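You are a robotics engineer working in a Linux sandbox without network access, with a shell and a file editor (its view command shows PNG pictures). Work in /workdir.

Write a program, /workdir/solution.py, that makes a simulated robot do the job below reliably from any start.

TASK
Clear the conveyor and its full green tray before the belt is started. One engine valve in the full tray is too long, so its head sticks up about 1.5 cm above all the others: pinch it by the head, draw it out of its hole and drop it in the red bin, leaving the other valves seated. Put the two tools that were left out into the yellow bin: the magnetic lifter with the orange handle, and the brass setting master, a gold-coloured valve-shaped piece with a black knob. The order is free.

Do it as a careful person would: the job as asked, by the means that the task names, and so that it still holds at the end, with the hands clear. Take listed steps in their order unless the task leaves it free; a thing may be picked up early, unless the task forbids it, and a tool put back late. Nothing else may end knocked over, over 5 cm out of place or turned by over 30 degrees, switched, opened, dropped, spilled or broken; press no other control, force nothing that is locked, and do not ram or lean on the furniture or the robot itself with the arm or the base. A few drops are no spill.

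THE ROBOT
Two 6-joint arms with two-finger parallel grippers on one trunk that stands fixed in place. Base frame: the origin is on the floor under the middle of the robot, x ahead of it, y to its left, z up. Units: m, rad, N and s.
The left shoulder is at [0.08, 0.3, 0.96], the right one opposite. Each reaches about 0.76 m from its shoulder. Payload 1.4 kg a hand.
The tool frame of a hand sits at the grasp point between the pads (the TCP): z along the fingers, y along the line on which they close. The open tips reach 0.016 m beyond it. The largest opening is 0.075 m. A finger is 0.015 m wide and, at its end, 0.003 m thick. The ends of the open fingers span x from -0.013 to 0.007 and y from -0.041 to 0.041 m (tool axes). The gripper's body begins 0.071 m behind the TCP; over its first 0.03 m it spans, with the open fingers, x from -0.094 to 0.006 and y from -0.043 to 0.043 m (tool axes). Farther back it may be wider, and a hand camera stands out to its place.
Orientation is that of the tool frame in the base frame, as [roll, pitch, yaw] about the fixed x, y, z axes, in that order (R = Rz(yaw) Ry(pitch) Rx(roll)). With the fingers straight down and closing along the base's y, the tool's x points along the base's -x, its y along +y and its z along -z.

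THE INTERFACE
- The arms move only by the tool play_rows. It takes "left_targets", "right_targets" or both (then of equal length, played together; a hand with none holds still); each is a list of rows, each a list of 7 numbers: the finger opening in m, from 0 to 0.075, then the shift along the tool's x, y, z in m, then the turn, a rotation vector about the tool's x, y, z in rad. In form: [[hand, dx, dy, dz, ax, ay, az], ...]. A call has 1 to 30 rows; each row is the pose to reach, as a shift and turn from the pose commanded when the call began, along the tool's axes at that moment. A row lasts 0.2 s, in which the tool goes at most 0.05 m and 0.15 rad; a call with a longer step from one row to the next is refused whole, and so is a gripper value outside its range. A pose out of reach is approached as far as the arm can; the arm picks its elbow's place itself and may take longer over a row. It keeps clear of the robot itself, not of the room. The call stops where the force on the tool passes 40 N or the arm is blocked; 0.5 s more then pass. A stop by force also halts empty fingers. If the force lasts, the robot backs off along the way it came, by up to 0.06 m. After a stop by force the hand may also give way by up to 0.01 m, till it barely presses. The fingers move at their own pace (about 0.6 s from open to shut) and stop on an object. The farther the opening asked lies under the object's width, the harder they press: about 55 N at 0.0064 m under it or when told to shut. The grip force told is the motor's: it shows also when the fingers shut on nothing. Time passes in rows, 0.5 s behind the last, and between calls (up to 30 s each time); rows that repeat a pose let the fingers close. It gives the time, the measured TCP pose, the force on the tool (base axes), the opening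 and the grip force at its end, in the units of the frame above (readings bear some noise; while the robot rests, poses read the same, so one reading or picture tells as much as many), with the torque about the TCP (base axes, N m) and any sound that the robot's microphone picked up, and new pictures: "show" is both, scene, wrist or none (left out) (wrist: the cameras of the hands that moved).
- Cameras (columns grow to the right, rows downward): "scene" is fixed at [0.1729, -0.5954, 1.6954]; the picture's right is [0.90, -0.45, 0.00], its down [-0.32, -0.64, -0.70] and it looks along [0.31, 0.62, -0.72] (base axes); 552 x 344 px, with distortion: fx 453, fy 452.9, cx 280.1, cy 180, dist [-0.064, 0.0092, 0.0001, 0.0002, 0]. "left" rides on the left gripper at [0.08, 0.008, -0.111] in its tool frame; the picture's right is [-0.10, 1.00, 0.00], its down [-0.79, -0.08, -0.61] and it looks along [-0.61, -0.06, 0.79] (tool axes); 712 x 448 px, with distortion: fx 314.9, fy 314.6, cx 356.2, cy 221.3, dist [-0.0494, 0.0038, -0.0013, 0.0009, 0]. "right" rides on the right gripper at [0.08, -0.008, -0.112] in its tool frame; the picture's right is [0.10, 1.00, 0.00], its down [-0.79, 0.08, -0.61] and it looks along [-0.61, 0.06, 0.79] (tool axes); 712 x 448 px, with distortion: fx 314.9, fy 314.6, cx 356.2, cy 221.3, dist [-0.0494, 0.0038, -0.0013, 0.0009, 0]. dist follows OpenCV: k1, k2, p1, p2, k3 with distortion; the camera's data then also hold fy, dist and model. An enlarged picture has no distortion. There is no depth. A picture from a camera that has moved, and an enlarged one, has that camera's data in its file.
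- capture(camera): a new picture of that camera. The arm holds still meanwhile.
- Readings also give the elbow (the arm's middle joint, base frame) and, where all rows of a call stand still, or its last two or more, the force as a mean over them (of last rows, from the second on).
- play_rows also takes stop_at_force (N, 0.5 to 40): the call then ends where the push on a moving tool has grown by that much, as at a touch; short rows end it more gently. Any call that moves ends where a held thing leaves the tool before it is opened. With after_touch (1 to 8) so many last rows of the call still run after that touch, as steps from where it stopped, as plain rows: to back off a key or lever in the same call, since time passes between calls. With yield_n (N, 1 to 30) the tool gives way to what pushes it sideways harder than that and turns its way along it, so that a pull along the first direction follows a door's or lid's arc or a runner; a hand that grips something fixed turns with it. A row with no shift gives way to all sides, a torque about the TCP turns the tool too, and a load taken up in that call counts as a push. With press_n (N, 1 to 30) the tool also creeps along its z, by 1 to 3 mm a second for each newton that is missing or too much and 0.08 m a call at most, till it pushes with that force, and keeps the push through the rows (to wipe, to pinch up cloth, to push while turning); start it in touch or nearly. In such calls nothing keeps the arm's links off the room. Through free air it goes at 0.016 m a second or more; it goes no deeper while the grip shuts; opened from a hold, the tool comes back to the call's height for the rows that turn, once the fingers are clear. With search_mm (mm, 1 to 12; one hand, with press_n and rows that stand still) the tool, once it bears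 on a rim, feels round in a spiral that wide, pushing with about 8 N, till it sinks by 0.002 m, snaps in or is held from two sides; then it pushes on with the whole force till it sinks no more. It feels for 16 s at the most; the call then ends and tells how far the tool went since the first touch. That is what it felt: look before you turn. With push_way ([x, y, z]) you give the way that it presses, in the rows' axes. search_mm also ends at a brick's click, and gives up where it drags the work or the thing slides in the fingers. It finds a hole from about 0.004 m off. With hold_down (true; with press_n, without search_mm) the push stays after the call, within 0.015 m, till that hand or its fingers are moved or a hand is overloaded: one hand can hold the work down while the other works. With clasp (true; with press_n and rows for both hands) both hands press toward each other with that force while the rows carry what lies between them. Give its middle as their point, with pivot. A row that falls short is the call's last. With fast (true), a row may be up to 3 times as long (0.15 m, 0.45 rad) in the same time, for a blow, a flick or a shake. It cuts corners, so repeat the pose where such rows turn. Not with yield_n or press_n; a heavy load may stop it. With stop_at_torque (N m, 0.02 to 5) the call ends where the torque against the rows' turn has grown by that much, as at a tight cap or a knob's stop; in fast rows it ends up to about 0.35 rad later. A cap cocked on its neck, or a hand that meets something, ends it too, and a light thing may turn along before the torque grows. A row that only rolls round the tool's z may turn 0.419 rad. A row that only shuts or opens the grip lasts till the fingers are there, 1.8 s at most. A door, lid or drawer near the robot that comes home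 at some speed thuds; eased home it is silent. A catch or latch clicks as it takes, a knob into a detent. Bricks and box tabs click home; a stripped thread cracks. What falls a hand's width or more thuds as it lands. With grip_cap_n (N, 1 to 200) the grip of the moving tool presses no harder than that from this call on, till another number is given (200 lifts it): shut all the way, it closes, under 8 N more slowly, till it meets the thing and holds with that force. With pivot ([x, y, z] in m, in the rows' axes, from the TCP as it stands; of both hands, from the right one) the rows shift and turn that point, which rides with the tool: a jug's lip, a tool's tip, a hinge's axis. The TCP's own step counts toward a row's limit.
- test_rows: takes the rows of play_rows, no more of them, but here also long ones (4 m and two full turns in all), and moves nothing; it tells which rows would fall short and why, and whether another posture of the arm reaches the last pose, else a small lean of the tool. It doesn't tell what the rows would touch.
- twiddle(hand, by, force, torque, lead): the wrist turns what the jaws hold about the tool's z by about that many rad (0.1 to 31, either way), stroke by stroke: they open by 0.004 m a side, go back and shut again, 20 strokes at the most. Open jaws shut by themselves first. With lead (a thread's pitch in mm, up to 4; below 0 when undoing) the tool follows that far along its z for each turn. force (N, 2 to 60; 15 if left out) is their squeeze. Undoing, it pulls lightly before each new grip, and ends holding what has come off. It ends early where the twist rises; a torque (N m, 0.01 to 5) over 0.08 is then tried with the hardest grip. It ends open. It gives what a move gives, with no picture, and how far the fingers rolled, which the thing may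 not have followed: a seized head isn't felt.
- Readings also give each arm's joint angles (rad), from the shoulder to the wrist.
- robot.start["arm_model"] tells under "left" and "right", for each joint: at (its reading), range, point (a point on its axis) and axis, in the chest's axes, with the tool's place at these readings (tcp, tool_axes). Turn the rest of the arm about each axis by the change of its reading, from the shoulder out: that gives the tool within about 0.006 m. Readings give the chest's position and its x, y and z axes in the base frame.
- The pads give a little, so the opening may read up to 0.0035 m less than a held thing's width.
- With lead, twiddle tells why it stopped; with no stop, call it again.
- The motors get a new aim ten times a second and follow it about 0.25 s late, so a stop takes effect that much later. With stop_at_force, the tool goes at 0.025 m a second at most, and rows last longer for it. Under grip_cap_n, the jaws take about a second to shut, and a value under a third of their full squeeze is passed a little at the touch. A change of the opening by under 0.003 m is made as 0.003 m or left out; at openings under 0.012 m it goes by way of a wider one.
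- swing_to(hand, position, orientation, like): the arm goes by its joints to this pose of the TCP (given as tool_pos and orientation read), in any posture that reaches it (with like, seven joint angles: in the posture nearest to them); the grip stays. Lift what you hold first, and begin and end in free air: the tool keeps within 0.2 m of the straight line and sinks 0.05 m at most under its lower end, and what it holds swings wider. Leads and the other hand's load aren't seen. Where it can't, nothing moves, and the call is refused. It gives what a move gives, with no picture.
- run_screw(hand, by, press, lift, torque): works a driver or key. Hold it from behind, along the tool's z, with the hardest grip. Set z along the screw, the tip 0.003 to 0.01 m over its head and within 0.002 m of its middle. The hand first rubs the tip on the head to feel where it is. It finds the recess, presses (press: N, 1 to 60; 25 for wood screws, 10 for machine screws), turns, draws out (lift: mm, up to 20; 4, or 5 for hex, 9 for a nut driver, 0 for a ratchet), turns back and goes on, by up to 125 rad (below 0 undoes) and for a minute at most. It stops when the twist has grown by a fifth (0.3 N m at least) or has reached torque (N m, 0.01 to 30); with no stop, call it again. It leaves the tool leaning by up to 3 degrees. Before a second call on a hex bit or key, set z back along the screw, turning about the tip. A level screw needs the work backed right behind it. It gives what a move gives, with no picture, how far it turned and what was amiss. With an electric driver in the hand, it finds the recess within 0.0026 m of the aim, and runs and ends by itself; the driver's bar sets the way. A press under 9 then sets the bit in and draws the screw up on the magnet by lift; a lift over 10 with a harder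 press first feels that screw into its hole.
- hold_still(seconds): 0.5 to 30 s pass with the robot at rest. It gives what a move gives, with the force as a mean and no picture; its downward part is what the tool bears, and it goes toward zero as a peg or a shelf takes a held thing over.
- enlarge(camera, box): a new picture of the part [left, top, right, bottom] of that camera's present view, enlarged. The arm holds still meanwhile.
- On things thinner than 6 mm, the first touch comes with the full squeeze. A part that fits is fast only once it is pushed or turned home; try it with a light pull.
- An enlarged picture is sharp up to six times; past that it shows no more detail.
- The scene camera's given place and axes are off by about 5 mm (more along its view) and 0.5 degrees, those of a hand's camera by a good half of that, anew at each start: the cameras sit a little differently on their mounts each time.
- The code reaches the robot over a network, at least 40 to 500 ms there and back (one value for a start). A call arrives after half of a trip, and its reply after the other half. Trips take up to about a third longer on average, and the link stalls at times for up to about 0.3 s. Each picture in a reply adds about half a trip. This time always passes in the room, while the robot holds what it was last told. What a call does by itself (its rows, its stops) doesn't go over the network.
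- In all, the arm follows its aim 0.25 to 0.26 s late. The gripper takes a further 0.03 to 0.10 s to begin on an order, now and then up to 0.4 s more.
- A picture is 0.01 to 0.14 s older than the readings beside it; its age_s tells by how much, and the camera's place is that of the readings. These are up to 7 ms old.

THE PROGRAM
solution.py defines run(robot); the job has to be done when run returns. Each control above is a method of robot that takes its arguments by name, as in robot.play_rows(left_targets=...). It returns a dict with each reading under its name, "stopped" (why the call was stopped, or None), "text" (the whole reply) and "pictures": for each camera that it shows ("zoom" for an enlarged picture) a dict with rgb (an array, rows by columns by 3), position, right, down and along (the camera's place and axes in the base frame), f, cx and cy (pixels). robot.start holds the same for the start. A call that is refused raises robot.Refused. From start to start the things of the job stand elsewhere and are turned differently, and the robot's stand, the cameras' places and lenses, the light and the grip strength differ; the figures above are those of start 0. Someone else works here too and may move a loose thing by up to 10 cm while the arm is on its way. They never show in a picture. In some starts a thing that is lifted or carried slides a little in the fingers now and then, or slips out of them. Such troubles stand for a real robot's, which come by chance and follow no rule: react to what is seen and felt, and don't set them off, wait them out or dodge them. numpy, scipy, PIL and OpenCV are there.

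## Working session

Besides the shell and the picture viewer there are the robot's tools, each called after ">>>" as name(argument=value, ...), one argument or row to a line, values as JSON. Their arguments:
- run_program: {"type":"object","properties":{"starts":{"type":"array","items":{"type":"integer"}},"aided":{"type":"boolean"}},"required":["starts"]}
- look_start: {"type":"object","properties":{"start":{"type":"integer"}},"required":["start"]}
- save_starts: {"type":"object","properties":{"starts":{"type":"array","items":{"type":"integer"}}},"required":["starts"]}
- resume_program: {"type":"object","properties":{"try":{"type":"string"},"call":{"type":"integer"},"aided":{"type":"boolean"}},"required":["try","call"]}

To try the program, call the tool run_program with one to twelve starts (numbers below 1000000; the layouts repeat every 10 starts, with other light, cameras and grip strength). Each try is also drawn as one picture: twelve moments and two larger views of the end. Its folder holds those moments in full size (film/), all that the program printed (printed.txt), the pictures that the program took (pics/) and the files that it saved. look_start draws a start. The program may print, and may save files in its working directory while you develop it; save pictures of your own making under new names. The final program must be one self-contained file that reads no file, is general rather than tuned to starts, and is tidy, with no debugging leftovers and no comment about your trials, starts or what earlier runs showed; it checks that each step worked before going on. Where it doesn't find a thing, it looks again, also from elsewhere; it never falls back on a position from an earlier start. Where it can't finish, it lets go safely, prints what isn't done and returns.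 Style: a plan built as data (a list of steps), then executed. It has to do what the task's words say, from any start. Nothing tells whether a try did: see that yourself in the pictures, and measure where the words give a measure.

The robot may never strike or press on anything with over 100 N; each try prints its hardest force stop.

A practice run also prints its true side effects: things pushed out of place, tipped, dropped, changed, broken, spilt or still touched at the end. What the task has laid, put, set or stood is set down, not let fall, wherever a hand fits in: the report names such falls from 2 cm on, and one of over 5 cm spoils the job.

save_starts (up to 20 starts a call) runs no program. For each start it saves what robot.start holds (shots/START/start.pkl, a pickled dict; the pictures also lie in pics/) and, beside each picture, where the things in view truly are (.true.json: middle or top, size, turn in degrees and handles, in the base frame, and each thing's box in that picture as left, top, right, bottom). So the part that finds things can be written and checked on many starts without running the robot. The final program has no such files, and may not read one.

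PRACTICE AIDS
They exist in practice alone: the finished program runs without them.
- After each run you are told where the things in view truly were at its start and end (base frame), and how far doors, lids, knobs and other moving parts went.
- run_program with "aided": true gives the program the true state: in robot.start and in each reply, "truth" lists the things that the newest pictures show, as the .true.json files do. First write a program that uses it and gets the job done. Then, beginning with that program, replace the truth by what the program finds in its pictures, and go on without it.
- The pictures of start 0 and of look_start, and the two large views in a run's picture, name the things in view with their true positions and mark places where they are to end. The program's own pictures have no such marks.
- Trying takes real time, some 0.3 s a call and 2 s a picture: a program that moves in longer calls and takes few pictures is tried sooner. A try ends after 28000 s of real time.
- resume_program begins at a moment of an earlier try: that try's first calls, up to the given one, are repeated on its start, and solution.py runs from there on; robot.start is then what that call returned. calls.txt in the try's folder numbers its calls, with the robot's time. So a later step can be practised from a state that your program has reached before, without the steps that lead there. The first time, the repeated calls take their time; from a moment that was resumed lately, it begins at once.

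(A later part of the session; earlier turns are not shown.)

```bash
cd /workdir; ls; wc -l src/*.py; cat src/a_head.py src/b_vision.py
```

```text
dev
pics
runs
shots
solution.py
src
start0
  189 src/a_head.py
  342 src/b_vision.py
  181 src/c_arm.py
  187 src/d_cell.py
  228 src/e_job.py
 1127 total
"""Clear the conveyor: the two tools go into the yellow bin, the long valve into the red bin.

The joint readings are off by several degrees, so each hand first calibrates itself: its camera
against its own fingers, and its joints against the lattice of valve heads in the tray. Things are
found by fitting their shapes to pictures, poses are chosen by a small collision-checked search,
and every step is checked by sight or by the grip before the next one begins.
"""
import copy
from dataclasses import dataclass
from functools import cached_property

import cv2
import numpy as np
from scipy import ndimage
from scipy.optimize import least_squares
from scipy.spatial import cKDTree
from scipy.spatial.transform import Rotation

# ---------------------------------------------------------------- shapes (m)

BELT_Z = 0.805                        # top of the conveyor's bed
HEADS_Z = 0.929                       # rims of the seated valves' heads
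HEAD_RADIUS = 0.014
HEAD_RISES = (0.006, 0.010, 0.015)    # how far a long valve may stand out
HEAD_SPACING = 0.03312                # to the nearest heads, along the tray's diagonals
HEADS_SPAN = np.array([0.350, 0.4465])   # between the outermost heads, across and along the belt
TRAY_HALF = np.array([0.197, 0.247])
BIN_RIM = np.array([0.079, 0.0515])   # half length and half width
BIN_BASE = np.array([0.074, 0.0465])
BIN_FLOOR_Z, BIN_RIM_Z = BELT_Z + 0.003, BELT_Z + 0.060
# Strips along the conveyor: distance from its middle line, half width, top.
STRIPS = [(-0.140, 0.020, 0.820), (0.140, 0.020, 0.820),      # chains
          (-0.220, 0.012, 0.870), (0.220, 0.012, 0.870),      # guide rails
          (0.440, 0.200, 1.020)]                              # controls and fixtures behind it

# Edges of a finger that its camera sees: tool x, distance behind the pad's face, tool z.
FINGER_EDGES = np.array([[[7.0, 1.7, 13.2], [7.5, 6.4, -14.5]], [[7.5, 6.4, -14.5], [9.1, 18.9, -46.4]],
                         [[-6.5, 0.0, 15.7], [-18.0, 0.0, 2.5]], [[-18.0, 0.0, 2.5], [-38.3, 1.0, -23.2]]]) / 1000
# Its front and back outline from the tip up: tool x, thickness, tool z.
FINGER_OUTLINE = np.array([[[5, 2.5, 16], [7, 6.5, -14], [8, 19, -46], [8, 27, -68]],
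                           [[-6.5, 2.5, 16], [-38, 6, -23], [-64, 9, -48], [-90, 12, -68]]]) / 1000
WIDE_OPEN = 0.075
HEAD_OPENING = 0.044                  # fits round one head and between its neighbours
HEAD_PINCH = np.array([-0.001, 0.0, 0.0105])  # where the lowest such head lies between the pads (tool axes)
DRAW = 0.105                          # brings the long valve's tip out of its hole
UP = np.array([0.0, 0.0, 1.0])


@dataclass(frozen=True, eq=False)
class Rod:
    """A long round thing. Each part is (start, end, first radius, last radius, colour), from its tip."""
    name: str
    parts: tuple
    grip_span: tuple                  # where along it the fingers may close
    grip_width: float
    rest_height: float                # of its middle, and its slope, when it lies on a flat
    rest_slope: float
    easy_fall: float                  # how far its higher end may well sink when it is let go

    @property
    def length(self):
        return self.parts[-1][1]

    @cached_property
    def stations(self):
        """Places along the axis (from the middle), with the radius and the colour there."""
        places, radii, colours = [], [], []
        for start, end, first, last, colour in self.parts:
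            count = max(1, round((end - start) / 0.003))
            t = (np.arange(count) + 0.5) / count
            places += list(start + t * (end - start) - self.length / 2)
            radii += list(first + t * (last - first))
            colours += [colour] * count
        return np.array(places), np.array(radii), np.array(colours)

    def balls(self, middle, axis):
        """Centres and radii of balls that fill the thing."""
        places, radii, _ = self.stations
        places = np.clip(places, 0.4 * radii - self.length / 2, self.length / 2 - 0.4 * radii)
        return middle[..., None, :] + places[:, None] * axis[..., None, :], radii


RED, ORANGE, GOLD, GREY = range(4)    # colour classes; the yellow bin counts as gold
LIFTER = Rod("magnetic lifter", ((0, .012, .009, .009, GREY), (.012, .040, .004, .004, GREY),
                                 (.040, .125, .0098, .0098, ORANGE)), (.055, .075), .018, .009, 0.0, .008)
MASTER = Rod("brass setting master", ((0, .092, .0028, .0028, GOLD), (.092, .101, .003, .014, GOLD),
                                      (.101, .103, .014, .014, GOLD), (.103, .122, .006, .006, GREY)),
             (.055, .080), .0056, .0095, 0.108, .008)
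VALVE = Rod("long valve", ((0, .099, .0028, .0028, GREY), (.099, .108, .003, .014, GREY),
                           (.108, .110, .014, .014, GREY)), (.055, .085), .0056, .0085, 0.102, .025)
BIN_COLOURS = {"red": RED, "yellow": GOLD}


class Setback(Exception):
    """A step did not work out; it may be tried again."""


# ---------------------------------------------------------------- geometry

def unit(v):
    return v / np.maximum(np.linalg.norm(v, axis=-1, keepdims=True), 1e-9)


def dot(a, b):
    return (a * b).sum(-1)


def ramp(x, zero, one):
    return np.clip((x - zero) / (one - zero), 0, 1)


def turn(axis, angle):
    vectors = np.asarray(axis, float) * np.asarray(angle, float)[..., None]
    return Rotation.from_rotvec(vectors.reshape(-1, 3)).as_matrix().reshape(vectors.shape + (3,))


def apply(R, v):
    return (R @ np.asarray(v, float)[..., None])[..., 0]


def inverse(R):
    return np.swapaxes(R, -1, -2)


def rotation_vector(R):
    return Rotation.from_matrix(R).as_rotvec()


def angle_about(axis, a, b):
    return np.arctan2(dot(axis, np.cross(a, b)), dot(a, b) - dot(a, axis) * dot(b, axis))


def direction(yaw, slope=0.0):
    yaw, slope = np.broadcast_arrays(yaw, slope)
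    return np.stack([np.cos(yaw) * np.cos(slope), np.sin(yaw) * np.cos(slope), np.sin(slope)], -1)


def frame(x, towards_z):
    """Axes with the given x, whose z is as near as it can be to towards_z."""
    y = unit(np.cross(towards_z, x))
    return np.stack([np.broadcast_to(x, y.shape), y, np.cross(x, y)], -1)


def leaning(heading, lean, spin=0.0):
    """Tool axes: fingers down, then leant towards the heading and spun about their own line."""
    return turn(UP, heading) @ turn([0, 1, 0], np.pi - np.asarray(lean)) @ turn(UP, spin)


def to_local(points, origin, yaw):
    return (points[..., :2] - origin[:2]) @ turn(UP, yaw)[:2, :2]


def combinations(*values):
    return np.stack(np.meshgrid(*values, indexing="ij"), -1).reshape(-1, len(values))


def flat_grid(low, high, z, step):
    xs, ys = np.arange(low[0], high[0], step), np.arange(low[1], high[1], step)
    return combinations(xs, ys, [z]).reshape(len(xs), len(ys), 3)


def search(cost, seeds, spread, rounds=8, batch=300):
    """Minimise cost over rows of parameters, by shrinking random steps from the best rows so far."""
    random = np.random.default_rng(0)
    rows = np.array(seeds, float, ndmin=2)
    costs = np.concatenate([cost(part) for part in np.array_split(rows, 1 + len(rows) // 1000)])
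    for k in range(rounds):
        best = np.argsort(costs)[:max(4, 24 - 4 * k)]
        steps = random.normal(size=(batch, rows.shape[1])) * random.uniform(0.2, 1, (batch, 1))
        tried = rows[random.choice(best, batch)] + steps * spread * 0.75 ** k
        rows, costs = np.vstack([rows[best], tried]), np.concatenate([costs[best], cost(tried)])
    return rows[costs.argmin()], costs.min()


def finger_points(opening):
    """Points along both fingers' edges, in tool axes."""
    edges = np.concatenate([np.linspace(a, b, 5, endpoint=False)
                            for line in FINGER_OUTLINE for a, b in zip(line, line[1:])] + [FINGER_OUTLINE[:, -1]])
    finger = np.vstack([edges * [1, 0, 1], edges]) + np.asarray(opening)[..., None, None] * [0, 0.5, 0]
    return finger, finger * [1, -1, 1]


def hand_balls():
    """Centres (tool axes) and radii of balls that fill the gripper's body, the wrist and the camera."""
    groups = [(combinations(np.linspace(-0.086, 0.0, 7), [-0.038, 0.038], [-0.080]), 0.009),
              (combinations([-0.086, 0.0], np.linspace(-0.025, 0.025, 5), [-0.080]), 0.009),
              (np.array([[-0.044, 0, -0.115]]), 0.040), (np.array([[-0.044, 0, -0.175]]), 0.060),
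              (np.array([[0.080, 0, -0.115], [0.045, 0, -0.130]]), 0.022)]
    return np.vstack([g for g, _ in groups]), np.concatenate([np.full(len(g), r) for g, r in groups])

# ---------------------------------------------------------------- pictures

class View:
    """A picture with its camera. Pixels that show the hand itself are blind."""

    def __init__(self, picture):
        self.rgb = np.asarray(picture["rgb"], np.float32)
        self.size = np.array(self.rgb.shape[1::-1])
        self.position = np.array(picture["position"], float)
        axes = np.column_stack([picture["right"], picture["down"], picture["along"]])
        self.axes = Rotation.from_matrix(axes).as_matrix()
        self.focal = np.array([picture["f"], picture.get("fy", picture["f"])])
        self.centre = np.array([picture["cx"], picture["cy"]])
        self.dist = np.array(picture.get("dist", np.zeros(5)), float)
        self.blind = np.zeros(self.rgb.shape[:2], np.uint8)

    def placed(self, position, axes):
        view = copy.copy(self)
        view.position, view.axes = position, axes
        return view

    def without(self, solids, margin):
        """The view, blind also where it shows the solids (sets of corners) and so many pixels round them."""
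        hidden = np.zeros_like(self.blind)
        for corners in solids:
            cv2.fillConvexPoly(hidden, cv2.convexHull(self.project(corners).astype(np.int32)), 1)
        view = copy.copy(self)
        view.blind = self.blind | cv2.dilate(hidden, np.ones((2 * margin + 1,) * 2))
        for cached in ("smooth", "green", "tone", "classes"):
            vars(view).pop(cached, None)
        return view

    def distort(self, n):
        k1, k2, p1, p2, k3 = self.dist
        x, y = np.clip(n[..., 0], -2, 2), np.clip(n[..., 1], -2, 2)
        r2 = x * x + y * y
        k = 1 + r2 * (k1 + r2 * (k2 + r2 * k3))
        return np.stack([x * k + 2 * p1 * x * y + p2 * (r2 + 2 * x * x),
                         y * k + p1 * (r2 + 2 * y * y) + 2 * p2 * x * y], -1)

    def project(self, points):
        c = (points - self.position) @ self.axes
        return self.distort(c[..., :2] / np.maximum(c[..., 2:], 1e-3)) * self.focal + self.centre

    def on_plane(self, pixels, z):
        n = target = (pixels - self.centre) / self.focal
        for _ in range(8):
            n = n + target - self.distort(n)
        rays = np.concatenate([n, np.ones_like(n[..., :1])], -1) @ self.axes.T
        return self.position + rays * (z - self.position[2]) / np.minimum(rays[..., 2:], -1e-3)

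    def sample(self, image, points):
        """The image's values at the points; NaN where they are not seen."""
        pixels = self.project(points).reshape(-1, 2).astype(np.float32)
        rows = np.resize(pixels, (1 + len(pixels) // 1024, 1024, 2))
        values = cv2.remap(image, rows, None, cv2.INTER_LINEAR, borderValue=(np.nan,) * 4)
        return values.reshape((-1,) + image.shape[2:])[:len(pixels)].reshape(points.shape[:-1] + image.shape[2:])

    def sees(self, points, elevation=0.0):
        steep = unit(self.position - points)[..., 2] > np.sin(np.radians(elevation))
        return steep & np.isfinite(self.sample(self.green, points))

    @cached_property
    def smooth(self):
        return np.where(self.blind[..., None] > 0, np.float32("nan"), cv2.GaussianBlur(self.rgb, (0, 0), 0.8))

    @cached_property
    def green(self):
        r, g, b = np.moveaxis(self.smooth, -1, 0)
        return (g - (r + b) / 2) / (g + 12)

    @cached_property
    def tone(self):
        return np.sqrt(self.smooth + 4)

    @cached_property
    def classes(self):
        """How far each pixel is red, orange, gold and grey."""
        r, g, b = np.moveaxis(self.smooth, -1, 0)
        strength, hue = (r - b) / (r + 10), (g - b) / np.maximum(r - b, 1)
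        vivid = ramp(strength, 0.36, 0.54)
        return np.stack([ramp(strength, 0.28, 0.42) * ramp(hue, 0.32, 0.22),
                         vivid * ramp(hue, 0.20, 0.28) * ramp(hue, 0.54, 0.46),
                         vivid * ramp(hue, 0.40, 0.50) * ramp(hue, 1.35, 1.10),
                         ramp(strength, 0.55, 0.35) * ramp(self.green, 0.35, 0.22)], -1)


def camera_offset(shots):
    """How far a hand's camera sits off its stated place, from (view in tool axes, opening) pairs."""
    lines = []
    for view, opening in shots:
        tone = cv2.GaussianBlur(np.sqrt(view.rgb + 4), (0, 0), 1.0)
        gx, gy = cv2.Sobel(tone, -1, 1, 0) / 8, cv2.Sobel(tone, -1, 0, 1) / 8
        for side in (-1, 1):
            for a, b in FINGER_EDGES:
                points = (np.linspace(a, b, 12) + [0, opening / 2, 0]) * [1, side, 1]
                ends = view.project(points[[0, -1]])
                dx, dy = unit(ends[1] - ends[0]).tolist()
                edge = np.linalg.norm(gx * dy - gy * dx, axis=2) - np.linalg.norm(gx * dx + gy * dy, axis=2)
                lines.append((view, points, np.maximum(edge, 0) / (np.abs(edge) + 0.5)))
    offset = np.zeros(3)
    for step, counts in ((0.001, (8, 8, 8)), (0.0003, (4, 4, 4))):
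        steps = combinations(*(np.arange(-n, n + 1) for n in counts)) * [step, step, 2.5 * step]
        tried = offset + steps @ shots[0][0].axes.T
        fit = sum(np.nansum(view.sample(edge, points - tried[:, None]), 1) for view, points, edge in lines)
        offset = tried[fit.argmax()]
    return offset


# ---------------------------------------------------------------- the tray's lattice of heads

@dataclass
class Lattice:
    """Where the tray has holes, or would have if it went on: one of them, and the yaw of its short side."""
    origin: np.ndarray
    yaw: float

    @property
    def steps(self):
        return HEAD_SPACING * direction(self.yaw + np.pi / 4 + np.array([0, np.pi / 2]))

    def nearest(self, points):
        return self.origin + np.round((points - self.origin) @ self.steps.T / HEAD_SPACING ** 2) @ self.steps

    def in_view(self, view, elevation):
        middle = self.nearest(np.clip(view.on_plane(view.size / 2, HEADS_Z), self.origin - 0.2, self.origin + 0.2))
        holes = middle + combinations(np.arange(-18, 19), np.arange(-18, 19)) @ self.steps
        return holes[view.sees(holes, elevation)]


def head_blobs(view):
    """Rough middles of the round, non-green patches of a head's size."""
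    grid = flat_grid((0.2, -0.9), (0.95, 0.6), HEADS_Z, 0.001)
    seen = view.sees(grid, 20)
    green = np.nan_to_num(view.sample(view.green, grid))
    level = cv2.blur(cv2.dilate(cv2.blur(green, (3, 3)), np.ones((35, 35))), (15, 15))
    metal = (green < 0.5 * level) | (level < 0.12) | ~seen
    depth = cv2.GaussianBlur(cv2.distanceTransform(metal.astype(np.uint8), cv2.DIST_L2, 5), (0, 0), 2)
    peaks = (depth == cv2.dilate(depth, np.ones((21, 21)))) & (depth > 7) & (depth < 17)
    return grid[peaks & (cv2.erode(seen.astype(np.uint8), np.ones((15, 15))) > 0)]


def largest_lattice(points):
    """The largest set of points that is a square lattice seen in perspective, and their places in it."""
    best = np.zeros(0, int), np.zeros((0, 2))
    flat, tried = points[:, :2].copy(), np.zeros(len(points), bool)
    for seed in range(len(points) if len(points) > 8 else 0):
        distances, around = cKDTree(flat).query(flat[seed], 5)
        arms = flat[around[1:]] - flat[seed]
        order = np.argsort(np.arctan2(arms[:, 1], arms[:, 0]))
        lopsided = np.abs(arms[order[:2]] + arms[order[2:]]).max() > 0.008
        if tried[seed] or lopsided or distances[1] < 0.022 or distances[4] > 0.045:
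            continue
        members, places = np.r_[seed, around[1:][order]], np.array([[0., 0], [1, 0], [0, 1], [-1, 0], [0, -1]])
        for _ in range(12):
            if len(members) > 8:
                mapping = cv2.findHomography(flat[members], places)[0]
            else:
                affine = np.linalg.lstsq(np.c_[flat[members], np.ones(len(members))], places, rcond=None)[0]
                mapping = np.vstack([affine.T, [0, 0, 1]])
            if mapping is None:
                break
            mapped = cv2.perspectiveTransform(flat[None], mapping)[0]
            whole = np.round(mapped)
            fits = (np.linalg.norm(mapped - whole, axis=1) < 0.16) & (cKDTree(places).query(whole)[0] < 2.1)
            if fits.sum() <= len(members):
                break
            members, places = np.flatnonzero(fits), whole[fits]
        tried[members] = True
        if len(members) > len(best[0]):
            best = members, places
    return best


def head_middles(view, holes, reach=0.004):
    """Fit a circle to the outline of the head over each hole: the middles, and which were found."""
    outward = direction(np.linspace(0, 2 * np.pi, 36, endpoint=False))
    radii = HEAD_RADIUS + np.arange(-reach, reach, 0.0004)
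    profiles = view.sample(view.green, holes[:, None, None] + outward[:, None] * radii[:, None])
    middles, found = holes.copy(), np.zeros(len(holes), bool)
    for k, profile in enumerate(profiles):
        seen = np.isfinite(profile).all(1)
        if seen.sum() < 24:
            continue
        tray, metal = np.percentile(profile[seen].max(1), 60), np.median(profile[seen, 0])
        first = (profile > (tray + metal) / 2).argmax(1)
        spokes = np.flatnonzero(seen & (first > 0))
        if tray - metal < 0.08 or len(spokes) < 18:
            continue
        before, after = profile[spokes, first[spokes] - 1], profile[spokes, first[spokes]]
        edge = radii[first[spokes] - 1] + 0.0004 * ((tray + metal) / 2 - before) / (after - before)
        terms, weights = np.c_[outward[spokes, :2], np.ones(len(spokes))], np.ones(len(spokes))
        for _ in range(5):
            circle = np.linalg.lstsq(terms * weights[:, None], edge * weights, rcond=None)[0]
            misfit = edge - terms @ circle
            weights = 1 / np.hypot(1, misfit / 0.0005)
        found[k] = (np.abs(misfit) < 0.001).sum() >= 17 and abs(circle[2] - HEAD_RADIUS) < 0.002
        middles[k, :2] += circle[:2]
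    return middles, found


def align(view, holes, pixels):
    """The view, placed so that the pixels look at the holes."""
    def moved(x):
        return view.placed(view.position + x[:3], Rotation.from_rotvec(x[3:]).as_matrix() @ view.axes)

    def misfit(x):
        return np.r_[(moved(x).on_plane(pixels, HEADS_Z) - holes)[:, :2].ravel() / 0.0005, x[:3] / 0.02, x[3:] / 0.1]

    return moved(least_squares(misfit, np.zeros(6), loss="soft_l1", x_scale=[0.01] * 3 + [0.05] * 3).x)


def lock_on_heads(view, lattice):
    """Place a nearly right view by the seated heads: the view and those heads, or None."""
    for reach in (0.005, 0.003):
        holes = lattice.in_view(view, 17)
        middles, found = head_middles(view, holes, reach)
        if found.sum() < 7:
            return None
        view = align(view, holes[found], view.project(middles[found]))
    return view, holes[found]


def discover_lattice(view):
    """Find the lattice with nothing known of it: the view, placed to suit, and the lattice, or None."""
    blobs = head_blobs(view)
    members, places = largest_lattice(blobs)
    if len(members) < 10:
        return None
    heads, places = blobs[members], places - np.round(places.mean(0))
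    diagonal = np.angle(np.vdot((places - places.mean(0)) @ [1, 1j], (heads - heads.mean(0)) @ [1, 1j, 0]))
    holes = places @ Lattice(None, diagonal - np.pi / 4).steps
    origin = (heads - holes).mean(0)
    return align(view, origin + holes, view.project(heads)), Lattice(origin, diagonal % (np.pi / 2) - np.pi / 4)


def standing_out(view, holes):
    """Per hole: how much better a raised head's outline fits than a seated one's; NaN where it is not seen."""
    outward = direction(np.linspace(0, 2 * np.pi, 36, endpoint=False))
    centres = holes[:, None, None] + np.array([0, *HEAD_RISES])[:, None, None] * UP
    inside, outside = (view.sample(view.green, centres + (HEAD_RADIUS + margin) * outward)
                       for margin in (-0.0015, 0.0015))
    fit = (outside - inside).mean(-1)
    around = np.nan_to_num(fit[cKDTree(holes).query(holes, 9)[1], 0], nan=fit[np.isfinite(fit)].max(initial=0))
    return (fit[:, 1:].max(1) - fit[:, 0]) / np.maximum(np.median(around, 1), 0.1)


# ---------------------------------------------------------------- bins and rods

def bin_evidence(view, colour, poses, margin):
    """Per pose (x, y, yaw): how well each piece of a bin's outline shows; NaN where it is not seen."""
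    long, short = np.linspace(-0.85, 0.85, 9), np.linspace(-0.75, 0.75, 7)
    places = np.vstack([combinations(long, [-1, 1], [0]), combinations([-1, 1], short, [0])])
    axes = turn(UP, poses[:, 2])[:, None]
    middle = np.c_[poses[:, :2], np.zeros(len(poses))][:, None]
    rim = middle + apply(axes, places * [*BIN_RIM, 0]) + BIN_RIM_Z * UP
    base = middle + apply(axes, places * [*BIN_BASE, 0]) + BELT_Z * UP
    outward = apply(axes, np.trunc(places))
    wall_shows = dot(view.position - rim, outward - 0.1 * UP) > 0
    outline = np.where(wall_shows[..., None], base, rim)
    inside, outside = (view.sample(view.classes, outline + k * margin * outward)[..., colour] for k in (-1, 1))
    return inside * (1 - outside)


def fit_bin(views, colour, area):
    """The best pose of the bin within the area, the share of its outline seen, and how well that fits."""
    grid = flat_grid(*area, BIN_RIM_Z - 0.015, 0.01)
    cover = np.max([np.nan_to_num(view.sample(view.classes, grid)[..., colour]) for view in views], 0)
    seeds = grid[cv2.blur(cover, (5, 5)) > 0.3]
    if not len(seeds):
        return None, 0, 0
    poses = np.array([[x, y, yaw] for x, y, _ in seeds for yaw in np.radians(np.arange(0, 180, 15))])

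    def evidence(poses, margin):
        return np.hstack([bin_evidence(view, colour, poses, margin) for view in views])

    for margins, spread in (((0.012, 0.005), 0.008), ((0.004, 0.002, 0.001), 0.003)):
        poses, _ = search(lambda rows: -sum(np.nansum(evidence(rows, m), 1) for m in margins),
                          poses, [spread, spread, 12 * spread], rounds=6, batch=150)
    found = evidence(poses[None], 0.003)[0]
    seen = np.isfinite(found)
    return poses, seen.sum() / 32, found[seen].mean() if seen.any() else 0


def rod_evidence(view, rod, middle, axis):
    """Per pose: how well each piece of a rod's outline shows; NaN where it is not seen."""
    places, radii, colours = rod.stations
    ray = middle - view.position
    margin = max(0.0012, 1.6 * np.linalg.norm(ray, axis=1).mean() / view.focal[0])
    across = unit(np.cross(axis, ray))[:, None]
    centres = middle[:, None] + places[:, None] * axis[:, None]
    outline = [centres + side * radii[:, None] * across for side in (-1, 1)]
    outward = [np.broadcast_to(side * across, centres.shape) for side in (-1, 1)]
    for side, radius in ((-1, radii[0]), (1, radii[-1])):
        end = middle + side * rod.length / 2 * axis
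        sight = unit(end - view.position)
        beyond = unit(side * axis - dot(side * axis, sight)[:, None] * sight)
        face = radius * np.abs(dot(axis, sight))[:, None] * beyond
        outline.append((end + face)[:, None] + np.array([[-0.3], [0], [0.3]]) * radius * across)
        outward.append(np.repeat(1.5 * beyond[:, None], 3, 1))
    outline, outward = np.concatenate(outline, 1), np.concatenate(outward, 1) * margin
    colours = np.r_[colours, colours, [colours[0]] * 3, [colours[-1]] * 3]
    inside, outside = (view.sample(view.classes, outline + k * outward)[:, np.arange(len(colours)), colours]
                       for k in (-1, 1))
    step = np.linalg.norm(view.sample(view.tone, outline - outward) - view.sample(view.tone, outline + outward), axis=-1)
    return inside * (0.5 * (1 - outside) + (0.5 + 0.5 * outside) * ramp(step, 0.4, 2.4))


def rod_seeds(view, rod, area, support):
    """Poses (x, y, z, yaw, slope) of the rod lying on the support, wherever the picture has lines."""
    grid = flat_grid(*area, support + rod.rest_height, 0.001)
    tone = view.sample(view.tone, grid)
    gx, gy = np.nan_to_num(np.gradient(tone, axis=(0, 1)))
    twice = ((gx + 1j * gy) ** 2).sum(-1)
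    twice = ndimage.gaussian_filter(twice / (np.abs(twice) + 0.1), 2 + 500 * rod.grip_width / 2)[::3, ::3]
    grid, colour = grid[::3, ::3], rod.stations[2][len(rod.stations[2]) // 2]
    weight = (np.abs(twice) * np.nan_to_num(view.sample(view.classes, grid)[..., colour])).ravel()
    best = np.argsort(-weight)[:min(2500, (weight > 0.04).sum())]
    places, yaws = grid.reshape(-1, 3)[best], np.angle(twice).ravel()[best] / 2
    return np.vstack([np.c_[places, yaws + k * np.pi / 2, np.full(len(best), rod.rest_slope)] for k in (-1, 1)])


def fit_rod(views, rod, seeds, prior=None, spread=(0.004, 0.004, 0.0, 0.08, 0.0)):
    """The best pose near the seeds, the share of the outline that is seen, and how well that fits."""
    ray = seeds[:, :3].mean(0) - views[-1].position
    skew = np.eye(5)
    skew[2, :2] = ray[:2] / ray[2]    # a change of height slides the rod along the line of sight

    def evidence(poses):
        axis = direction(poses[:, 3], poses[:, 4])
        return np.stack([rod_evidence(view, rod, poses[:, :3], axis) for view in views], 1)

    def cost(rows):
        poses = rows @ skew
        return -np.nan_to_num(evidence(poses), nan=0.2).mean((1, 2)) + (prior(poses) if prior else 0)

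    pose = search(cost, seeds @ np.linalg.inv(skew), spread, rounds=10)[0] @ skew
    found = evidence(pose[None])[0]
    seen = np.isfinite(found)
    return pose, seen.any(0).mean(), found[seen].mean() if seen.any() else 0
```

```bash
cd /workdir; cat src/c_arm.py src/d_cell.py
```

```text
# ---------------------------------------------------------------- the robot

class Arm:
    """Kinematics of one arm, for whole batches of poses."""

    def __init__(self, start, side):
        model, chest = start["arm_model"][side], np.array(start["chest axes"])
        self.used = np.linalg.norm(model["axis"], axis=1) > 0.5
        self.rest, self.limits, points, axes = (np.array(model[key])[self.used]
                                                for key in ("at", "range", "point", "axis"))
        self.points, self.axes = points @ chest + start["chest position"], unit(axes @ chest)
        self.tcp = model["tcp"] @ chest + start["chest position"]
        self.tool = Rotation.from_matrix((model["tool_axes"] @ chest).T).as_matrix()
        self.wrist = self.points[5] + dot(self.points[4] - self.points[5], self.axes[5]) * self.axes[5]
        self.upper_arm, self.forearm = self.points[2] - self.points[1], self.points[3] - self.points[2]
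        self.bend = angle_about(self.axes[1], self.upper_arm, self.forearm)
        self.limits += [0.07, -0.07]
        self.limits[2, 0] = self.rest[2] - self.bend + 0.45      # the elbow never goes quite straight

    def forward(self, joints, count=6):
        """The TCP and tool axes; with a smaller count, a point on the joint that follows so many."""
        R, t = np.eye(3), np.zeros(3)
        for k in range(count):
            step = turn(self.axes[k], joints[..., k] - self.rest[k])
            R, t = R @ step, t + apply(R, self.points[k] - apply(step, self.points[k]))
        return t + apply(R, self.tcp if count == 6 else self.points[count]), R @ self.tool

    def solve(self, p, R):
        """Joints for a pose, elbow up. Out of reach, the elbow's angle falls below its limit."""
        swivel, pitch, _, _, tilt, roll = self.axes
        change = R @ self.tool.T
        wrist = p + apply(change, self.wrist - self.tcp) - self.points[0]
        first = angle_about(swivel, self.wrist - self.points[0], wrist)
        back = turn(swivel, -first)
        change, wrist = back @ change, apply(back, wrist) + self.points[0]
        pointing, square = apply(change, roll), angle_about(tilt, pitch, roll)
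        fifth = np.sign(square) * np.arccos(np.clip(dot(pointing, pitch), -1, 1)) - square
        pitched = angle_about(pitch, apply(turn(tilt, fifth), roll), pointing)
        sixth = angle_about(roll, tilt, apply(inverse(turn(pitch, pitched) @ turn(tilt, fifth)) @ change, tilt))
        span = wrist - apply(turn(pitch, pitched), self.wrist - self.points[3]) - self.points[1]
        a, b = np.linalg.norm([self.upper_arm, self.forearm], axis=1)
        cosine = (dot(span, span) - a * a - b * b) / (2 * a * b)
        third = np.arccos(np.clip(cosine, -1, 1)) - np.maximum(cosine - 1, 0) - self.bend
        second = angle_about(pitch, self.upper_arm + apply(turn(pitch, third), self.forearm), span)
        return self.rest + np.stack([first, second, third, pitched - second - third, fifth, sixth], -1)

    def strain(self, joints):
        """By how much the joints pass their working range."""
        return np.abs(joints - np.clip(joints, *self.limits.T)).sum(-1)

    def raised(self, joints, height):
        """Joints that lift the tool by about the height. The elbow keeps its angle, so they are in reach."""
        radius = np.linalg.norm((self.forward(joints, 3)[0] - self.points[0])[..., :2], axis=-1)
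        lifted = joints + (height / radius)[..., None] * [0, -1, 0, 1, 0, 0]
        lifted[..., 3] = np.minimum(lifted[..., 3], np.maximum(joints[..., 3], self.limits[3, 1]))
        return lifted


@dataclass
class Load:
    """A rod in the fingers: its middle and axis in tool axes, and the opening that holds it."""
    rod: Rod
    middle: np.ndarray
    axis: np.ndarray
    width: float


class Hand:
    """An arm with its gripper and camera. Its poses are true ones: the readings, corrected."""

    def __init__(self, robot, side):
        self.robot, self.side, self.reading = robot, side, robot.start
        self.arm = Arm(robot.start, side)
        self.home = np.clip(self.joints, *self.arm.limits.T)
        self.asked, self.load = WIDE_OPEN, None
        self.offsets, self.shift, self.calibrated = np.zeros(6), np.zeros(3), False
        p, R = self.read("tool_pos"), Rotation.from_euler("xyz", self.read("orientation")).as_matrix()
        camera = View(robot.start["pictures"][side])
        self.camera = camera.placed((camera.position - p) @ R, R.T @ camera.axes)

    def read(self, name):
        return np.array(self.reading[f"{self.side}_{name}"])

    @property
    def joints(self):
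        return self.read("joint angles")[self.arm.used]

    @property
    def opening(self):
        return float(self.read("opening"))

    def pose(self, joints=None, count=6):
        p, R = self.arm.forward((self.joints if joints is None else joints) + self.offsets, count)
        return p + self.shift, R

    def solve(self, p, R):
        return self.arm.solve(p - self.shift, R) - self.offsets

    def balls(self, joints, opening, load=None):
        """Centres and radii of balls that stand for the forearm, the hand and its load."""
        p, R = self.pose(joints)
        groups = [(finger, np.zeros(finger.shape[-2])) for finger in finger_points(opening)] + [hand_balls()]
        if load:
            groups.append(load.rod.balls(load.middle, load.axis))
        groups = [(p[..., None, :] + points @ inverse(R), radii) for points, radii in groups]
        groups.append((np.linspace(self.pose(joints, 2)[0], self.pose(joints, 3)[0], 5, axis=-2), np.full(5, 0.04)))
        return np.concatenate([points for points, _ in groups], -2), np.concatenate([radii for _, radii in groups])

    def play(self, steps, **options):
        """Play shifts and turns; a stop, a pose out of reach or a lost load is a setback."""
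        rows = [[self.asked, *map(float, step)] for step in steps]
        try:
            self.reading = self.robot.play_rows(**{f"{self.side}_targets": rows}, **options)
        except self.robot.Refused as refusal:
            raise Setback(f"the {self.side} arm refused a move: {refusal}")
        if self.load and self.opening < max(0.001, self.load.width - 0.012):
            name, self.load = self.load.rod.name, None
            raise Setback(f"the {name} slipped out of the fingers")
        if self.reading["stopped"] or "out of reach" in self.reading["text"]:
            raise Setback(f"the {self.side} arm stopped short: {self.reading['stopped'] or 'out of reach'}")

    def follow(self, path, step=0.03):
        """Go through rows of joints. Rows are taken from the measured pose, so any lag is made up."""
        rows = []
        for a, b in zip([self.joints, *path], path):
            p, R = self.arm.forward(np.linspace(a, b, 11))
            shifts, turns = np.diff(p, axis=0), rotation_vector(inverse(R[:-1]) @ R[1:])
            effort = max(np.linalg.norm(shifts, axis=1).max() / step, np.linalg.norm(turns, axis=1).max() / 0.1)
            rows += list(np.linspace(a, b, 2 + int(10 * effort))[1:])
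        for part in np.array_split(rows, 1 + len(rows) // 26):
            (p0, R0), (p, R) = self.arm.forward(self.joints), self.arm.forward(part)
            self.play(np.c_[(p - p0) @ R0, rotation_vector(R0.T @ R)])

    def settle(self, goal, within=0.002):
        """Go to near joints, then nudge on against their friction till the tool is there."""
        self.follow([goal], step=0.01)
        (p, R), pushed = self.pose(goal), np.zeros(3)
        for _ in range(5):
            here, axes = self.pose()
            pushed += 0.7 * (p - here)
            miss = max(np.linalg.norm(p - here), 0.1 * np.linalg.norm(rotation_vector(axes.T @ R)))
            if miss < within or np.linalg.norm(pushed) > 0.016:
                break
            self.follow([0.3 * self.joints + 0.7 * goal])
        if np.linalg.norm(p - self.pose()[0]) > within + 0.007:
            raise Setback(f"something is in the {self.side} hand's way")

    def grip(self, opening):
        self.asked = float(np.clip(opening, 0, WIDE_OPEN))
        self.play(np.zeros((3, 6)))

    def mounted(self, view, joints=None):
        """The view, placed where the camera is at those joints."""
        p, R = self.pose(joints)
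        return view.placed(p + R @ self.camera.position, R @ self.camera.axes)

    def look(self):
        self.play(np.zeros((1, 6)), show="wrist")
        view = View(self.reading["pictures"][self.side]).placed(self.camera.position, self.camera.axes)
        body = combinations([-0.094, 0.006], np.linspace(-0.05, 0.05, 5), [-0.068, -0.1])
        return self.mounted(view.without([*finger_points(self.opening), body], 5))

    def fit_offsets(self, sightings, tray):
        """Fit the joints' offsets to (joints, view, lattice as that view has it) sightings; gives the misfit."""
        def misfit(x, count):
            self.offsets, self.shift = x[:6], x[6:]
            errors = [x[:6] / np.radians([0.5, 0.6, 0.6, 4, 4, 4]),
                      (self.pose(self.home)[0] - self.arm.forward(self.home)[0]) / [0.03, 0.03, 0.008]]
            for joints, view, lattice in sightings[:count]:
                expected, spin = self.mounted(view, joints), turn(UP, tray.yaw - lattice.yaw)
                hole = expected.position + spin @ (lattice.origin - view.position)
                errors += [(hole - tray.nearest(hole)) / 0.0015,
                           rotation_vector(spin @ view.axes @ expected.axes.T) / 0.005]
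            return np.concatenate(errors)

        x = np.zeros(9)
        for count in range(1, len(sightings) + 1):
            x = least_squares(misfit, x, args=[count], x_scale=0.01).x
        return np.sqrt(np.mean(misfit(x, len(sightings))[9:] ** 2))


# ---------------------------------------------------------------- the conveyor, and poses that keep clear of it

def box_distance(points, box, half, top, hollow=False):
    """Distance to an upright block that stands at (x, y, yaw); if hollow, to the walls of such a bin."""
    beyond, above = np.abs(to_local(points, box, box[2])) - half, points[..., 2] - top
    side = np.linalg.norm(np.maximum(beyond, 0), axis=-1) + np.minimum(beyond.max(-1), 0)
    if hollow:
        side = np.abs(side - 0.1 * np.minimum(above, 0))
    return np.hypot(np.maximum(side, 0), np.maximum(above, 0)) + np.minimum(np.maximum(side, above), 0)


def bin_corners(pose):
    signs = combinations([-1, 0, 1], [-1, 0, 1], [0])
    corners = np.vstack([signs * [*BIN_RIM, 0] + BIN_RIM_Z * UP, signs * [*BIN_BASE, 0] + BELT_Z * UP])
    return apply(turn(UP, pose[2]), corners) + [*pose[:2], 0]


class Cell:
    """What is known of the conveyor. All cameras are brought to agree on where the tray is."""

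    def __init__(self, lattice, corner):
        self.lattice = lattice
        self.corner = corner          # where the outermost rows of heads meet, by the robot and the bins
        self.tray = np.r_[self.point(*HEADS_SPAN / [2, -2])[:2], lattice.yaw]
        self.bins = {}                # colour: (x, y, yaw)
        self.lying = {}               # rod: (x, y, z, yaw, slope)

    def point(self, across, along, z=HEADS_Z):
        """A place given from the corner."""
        return np.r_[(self.corner + turn(UP, self.lattice.yaw) @ [across, along, 0])[:2], z]

    def has_hole(self, points):
        return (np.abs(to_local(points, self.tray, self.tray[2])) < HEADS_SPAN / 2 + 0.01).all(-1)

    def miscount(self, views):
        """The shift by whole holes that makes the heads in the views fill the tray best."""
        holes = [self.lattice.in_view(view, 22) for view in views]
        found = np.concatenate([head_middles(view, some)[1] for view, some in zip(views, holes)])
        shifts = combinations(np.arange(-2, 3), np.arange(-2, 3)) @ self.lattice.steps
        votes = self.has_hole(np.vstack(holes) + shifts[:, None]) @ np.where(found, 1, -0.4)
        return shifts[(votes - dot(shifts, shifts) / 0.02 ** 2).argmax()]

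    def clearance(self, points, support=0.0, ignore=None):
        """Distance to the nearest thing that rises above the support."""
        blocks = [(np.r_[self.point(HEADS_SPAN[0] / 2 + place, 0)[:2], self.tray[2]], (half, 2.0), top)
                  for place, half, top in STRIPS]
        trays = self.point(HEADS_SPAN[0] / 2, TRAY_HALF[1] - HEADS_SPAN[1] / 2 - 1)
        blocks.append((np.r_[trays[:2], self.tray[2]], (TRAY_HALF[0], 1.0), HEADS_Z + 0.002))
        blocks += [(pose[[0, 1, 3]], (rod.length / 2, 0.009), pose[2] + 0.010)
                   for rod, pose in self.lying.items() if rod is not ignore]
        distances = [box_distance(points, *block) for block in blocks if block[2] > support + 0.003]
        distances += [box_distance(points, pose, BIN_RIM, BIN_RIM_Z, hollow=True) for pose in self.bins.values()]
        return np.min(distances + ([] if support else [points[..., 2] - BELT_Z]), 0)

    def gap(self, hand, joints, opening, load=None, **options):
        points, radii = hand.balls(joints, opening, load)
        return (self.clearance(points, **options) - radii).min(-1)

    def trouble(self, hand, joints, opening, margin, heights=(0.0,), load=None, **options):
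        """A cost for poses that are out of reach, or too near things there or on the way up from there."""
        gaps = [self.gap(hand, hand.arm.raised(joints, height), opening, load, **options) for height in heights]
        spare = np.min(gaps, 0) - margin
        return 100 * hand.arm.strain(joints) + 1000 * np.maximum(-spare, 0) + 3 * ramp(spare, 0.02, 0) ** 2


WAY_UP = (0.0, 0.015, 0.035, 0.06)
POSTURES = combinations(np.radians(np.arange(-90, 91, 30)), np.radians([5, 20, 35, 50, 65]),
                        np.radians(np.arange(-150, 151, 30)))      # heading, lean, spin


def plan_route(cell, hand, goal):
    """Joints to pass through: up as far as is needed, across, and down to the goal."""
    def route(heights):
        return [hand.arm.raised(hand.joints, heights[0]), hand.arm.raised(goal, heights[1]), goal]

    opening, best = max(hand.opening, hand.asked), (-1, None)
    for heights in sorted(combinations(*[[0, 0.04, 0.08, 0.13, 0.2]] * 2), key=sum):
        corners = route(heights)
        gap = cell.gap(hand, np.linspace(*corners[:2], 30), opening, hand.load).min()
        if gap > (0.02 if hand.calibrated else 0.05):
            return corners
        best = max(best, (gap, corners), key=lambda option: option[0])
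    if best[0] < 0.01:
        raise Setback(f"the {hand.side} arm has no clear way")
    return best[1]


def plan_look(cell, hand, target, distance, roll=None):
    """Joints from which the hand's camera sees the target from above, and clear of the fingers."""
    ray = hand.camera.axes @ unit(np.array([0, -0.4, 1]))

    def joints_for(rows):
        R = leaning(*rows[:, :3].T)
        return hand.solve(target - apply(R, hand.camera.position + rows[:, 3:] * ray), R)

    def cost(rows):
        joints = joints_for(rows)
        twist = 0.1 * (joints[:, 5] - hand.joints[5]) ** 2 if roll is None else 20 * (joints[:, 5] - roll) ** 2
        return (cell.trouble(hand, joints, WIDE_OPEN, 0.025 if hand.calibrated else 0.06) + twist
                + 6 * (1 + apply(leaning(*rows[:, :3].T), ray)[:, 2]) + ((rows[:, 3] - distance) / 0.06) ** 2)

    row, worth = search(cost, np.c_[POSTURES, np.full(len(POSTURES), distance)], [0.3, 0.2, 0.3, 0.04], batch=120)
    if worth > 15:
        raise Setback(f"the {hand.side} hand cannot get a view")
    return joints_for(row[None])[0]


def grasp_pose(rod, pose, rows):
    """The tool's pose for rows of (place along the rod, depth, pitch, roll, side, opening)."""
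    axis = direction(pose[3], pose[4])
    along = np.sign(rows[..., 4:5]) * axis
    R = turn(axis, rows[..., 3]) @ frame(along, -UP) @ turn([0, 1, 0], rows[..., 2])
    pinch = pose[:3] + (rows[..., :1] - rod.length / 2) * axis
    return pinch + 0.001 * R[..., 0] - rows[..., 1:2] * R[..., 2], R


def plan_grasp(cell, hand, rod, side):
    """How to take a lying rod (see grasp_pose) with the camera on the given side, and the cost of that."""
    pose = cell.lying[rod]
    support = pose[2] - rod.rest_height
    low = [rod.grip_span[0], 0.004, -0.7, -1.0, side, rod.grip_width + 0.012]
    high = [rod.grip_span[1], 0.0125, 0.7, 1.0, side, rod.grip_width + 0.030]

    def cost(rows):
        rows = np.clip(rows, low, high)
        joints = hand.solve(*grasp_pose(rod, pose, rows))
        points, radii = hand.balls(joints, rows[:, 5])
        sunk = np.maximum(support + 0.001 - (points[..., 2] - radii).min(1), 0)
        unusual = (rows - [np.mean(rod.grip_span), 0.006, 0, 0, side, high[5]]) / [0.015, 0.003, 0.3, 0.5, 1, 0.012]
        return (cell.trouble(hand, joints, rows[:, 5], 0.007, WAY_UP, support=support, ignore=rod)
                + 2000 * sunk + dot(unusual, unusual))

    seeds = combinations(rod.grip_span, [0.009], np.linspace(-0.6, 0.6, 5), np.linspace(-0.9, 0.9, 9), [side],
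                         [low[5], high[5]])
    row, worth = search(cost, seeds, [0.008, 0.002, 0.2, 0.2, 0, 0.008], batch=100)
    return np.clip(row, low, high), worth


def plan_release(cell, hand, load, colour, roll):
    """The tool's pose that lays the load in the bin with little change of the wrist's roll, and its cost."""
    place, opening = cell.bins[colour], load.width + 0.012
    centres, radii = load.rod.balls(load.middle, load.axis)

    def tool_pose(rows):
        R = leaning(*rows[:, :3].T)
        lowest = ((centres @ inverse(R))[..., 2] - radii).min(1)
        flat = apply(turn(UP, place[2])[:2, :2], rows[:, 3:5]) + place[:2] - apply(R, load.middle)[:, :2]
        return np.c_[flat, BIN_FLOOR_Z + 0.002 + np.abs(rows[:, 5]) - lowest], R

    def cost(rows):
        p, R = tool_pose(rows)
        joints, carried = hand.solve(p, R), p[:, None] + centres @ inverse(R)
        points, sizes = hand.balls(joints, opening)
        sunk = np.maximum(BIN_FLOOR_Z + 0.002 - (points[..., 2] - sizes).min(1), 0)
        ends = carried[:, [0, -1]]
        lower, higher = np.take_along_axis(ends, np.argsort(ends[..., 2:], 1), 1).swapaxes(0, 1)
        landed = np.stack([lower, lower + (load.rod.length - 0.004) * unit((higher - lower) * [1, 1, 0])])
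        outside = np.maximum(box_distance(landed, place, BIN_BASE - 0.011, 2.0), 0).max(0)
        return (cell.trouble(hand, joints, opening, 0.009, WAY_UP, load, support=BELT_Z) + 1000 * (sunk + outside)
                + ((higher[:, 2] - BIN_FLOOR_Z - 0.01) / load.rod.easy_fall) ** 2 + 0.3 * (joints[:, 5] - roll) ** 2)

    seeds = np.c_[POSTURES, np.zeros((len(POSTURES), 3))]
    row, worth = search(cost, seeds, [0.3, 0.2, 0.3, 0.012, 0.015, 0.006], rounds=12, batch=150)
    p, R = tool_pose(row[None])
    return p[0], R[0], worth


def plan_draw(cell, hand, head):
    """The tool's pose that pinches the head, upright enough and in reach all the way up."""
    def tool_pose(rows):
        R = leaning(*rows.T)
        return head - apply(R, HEAD_PINCH), R

    def cost(rows):
        p, R = tool_pose(rows)
        off_row = (rows[:, 0] - cell.tray[2] + np.pi / 4) % (np.pi / 2) - np.pi / 4
        return (cell.trouble(hand, hand.solve(p, R), HEAD_OPENING, 0.01, support=HEADS_Z)
                + 100 * hand.arm.strain(hand.solve(p + DRAW * UP, R))
                + (off_row / 0.2) ** 2 + ((rows[:, 1] - 0.45) / 0.3) ** 2)

    row, worth = search(cost, np.unique(POSTURES[:, :2], axis=0), [0.15, 0.15], batch=60)
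    if worth > 10:
        raise Setback("the long valve is out of reach")
    p, R = tool_pose(row[None])
    return p[0], R[0]
```

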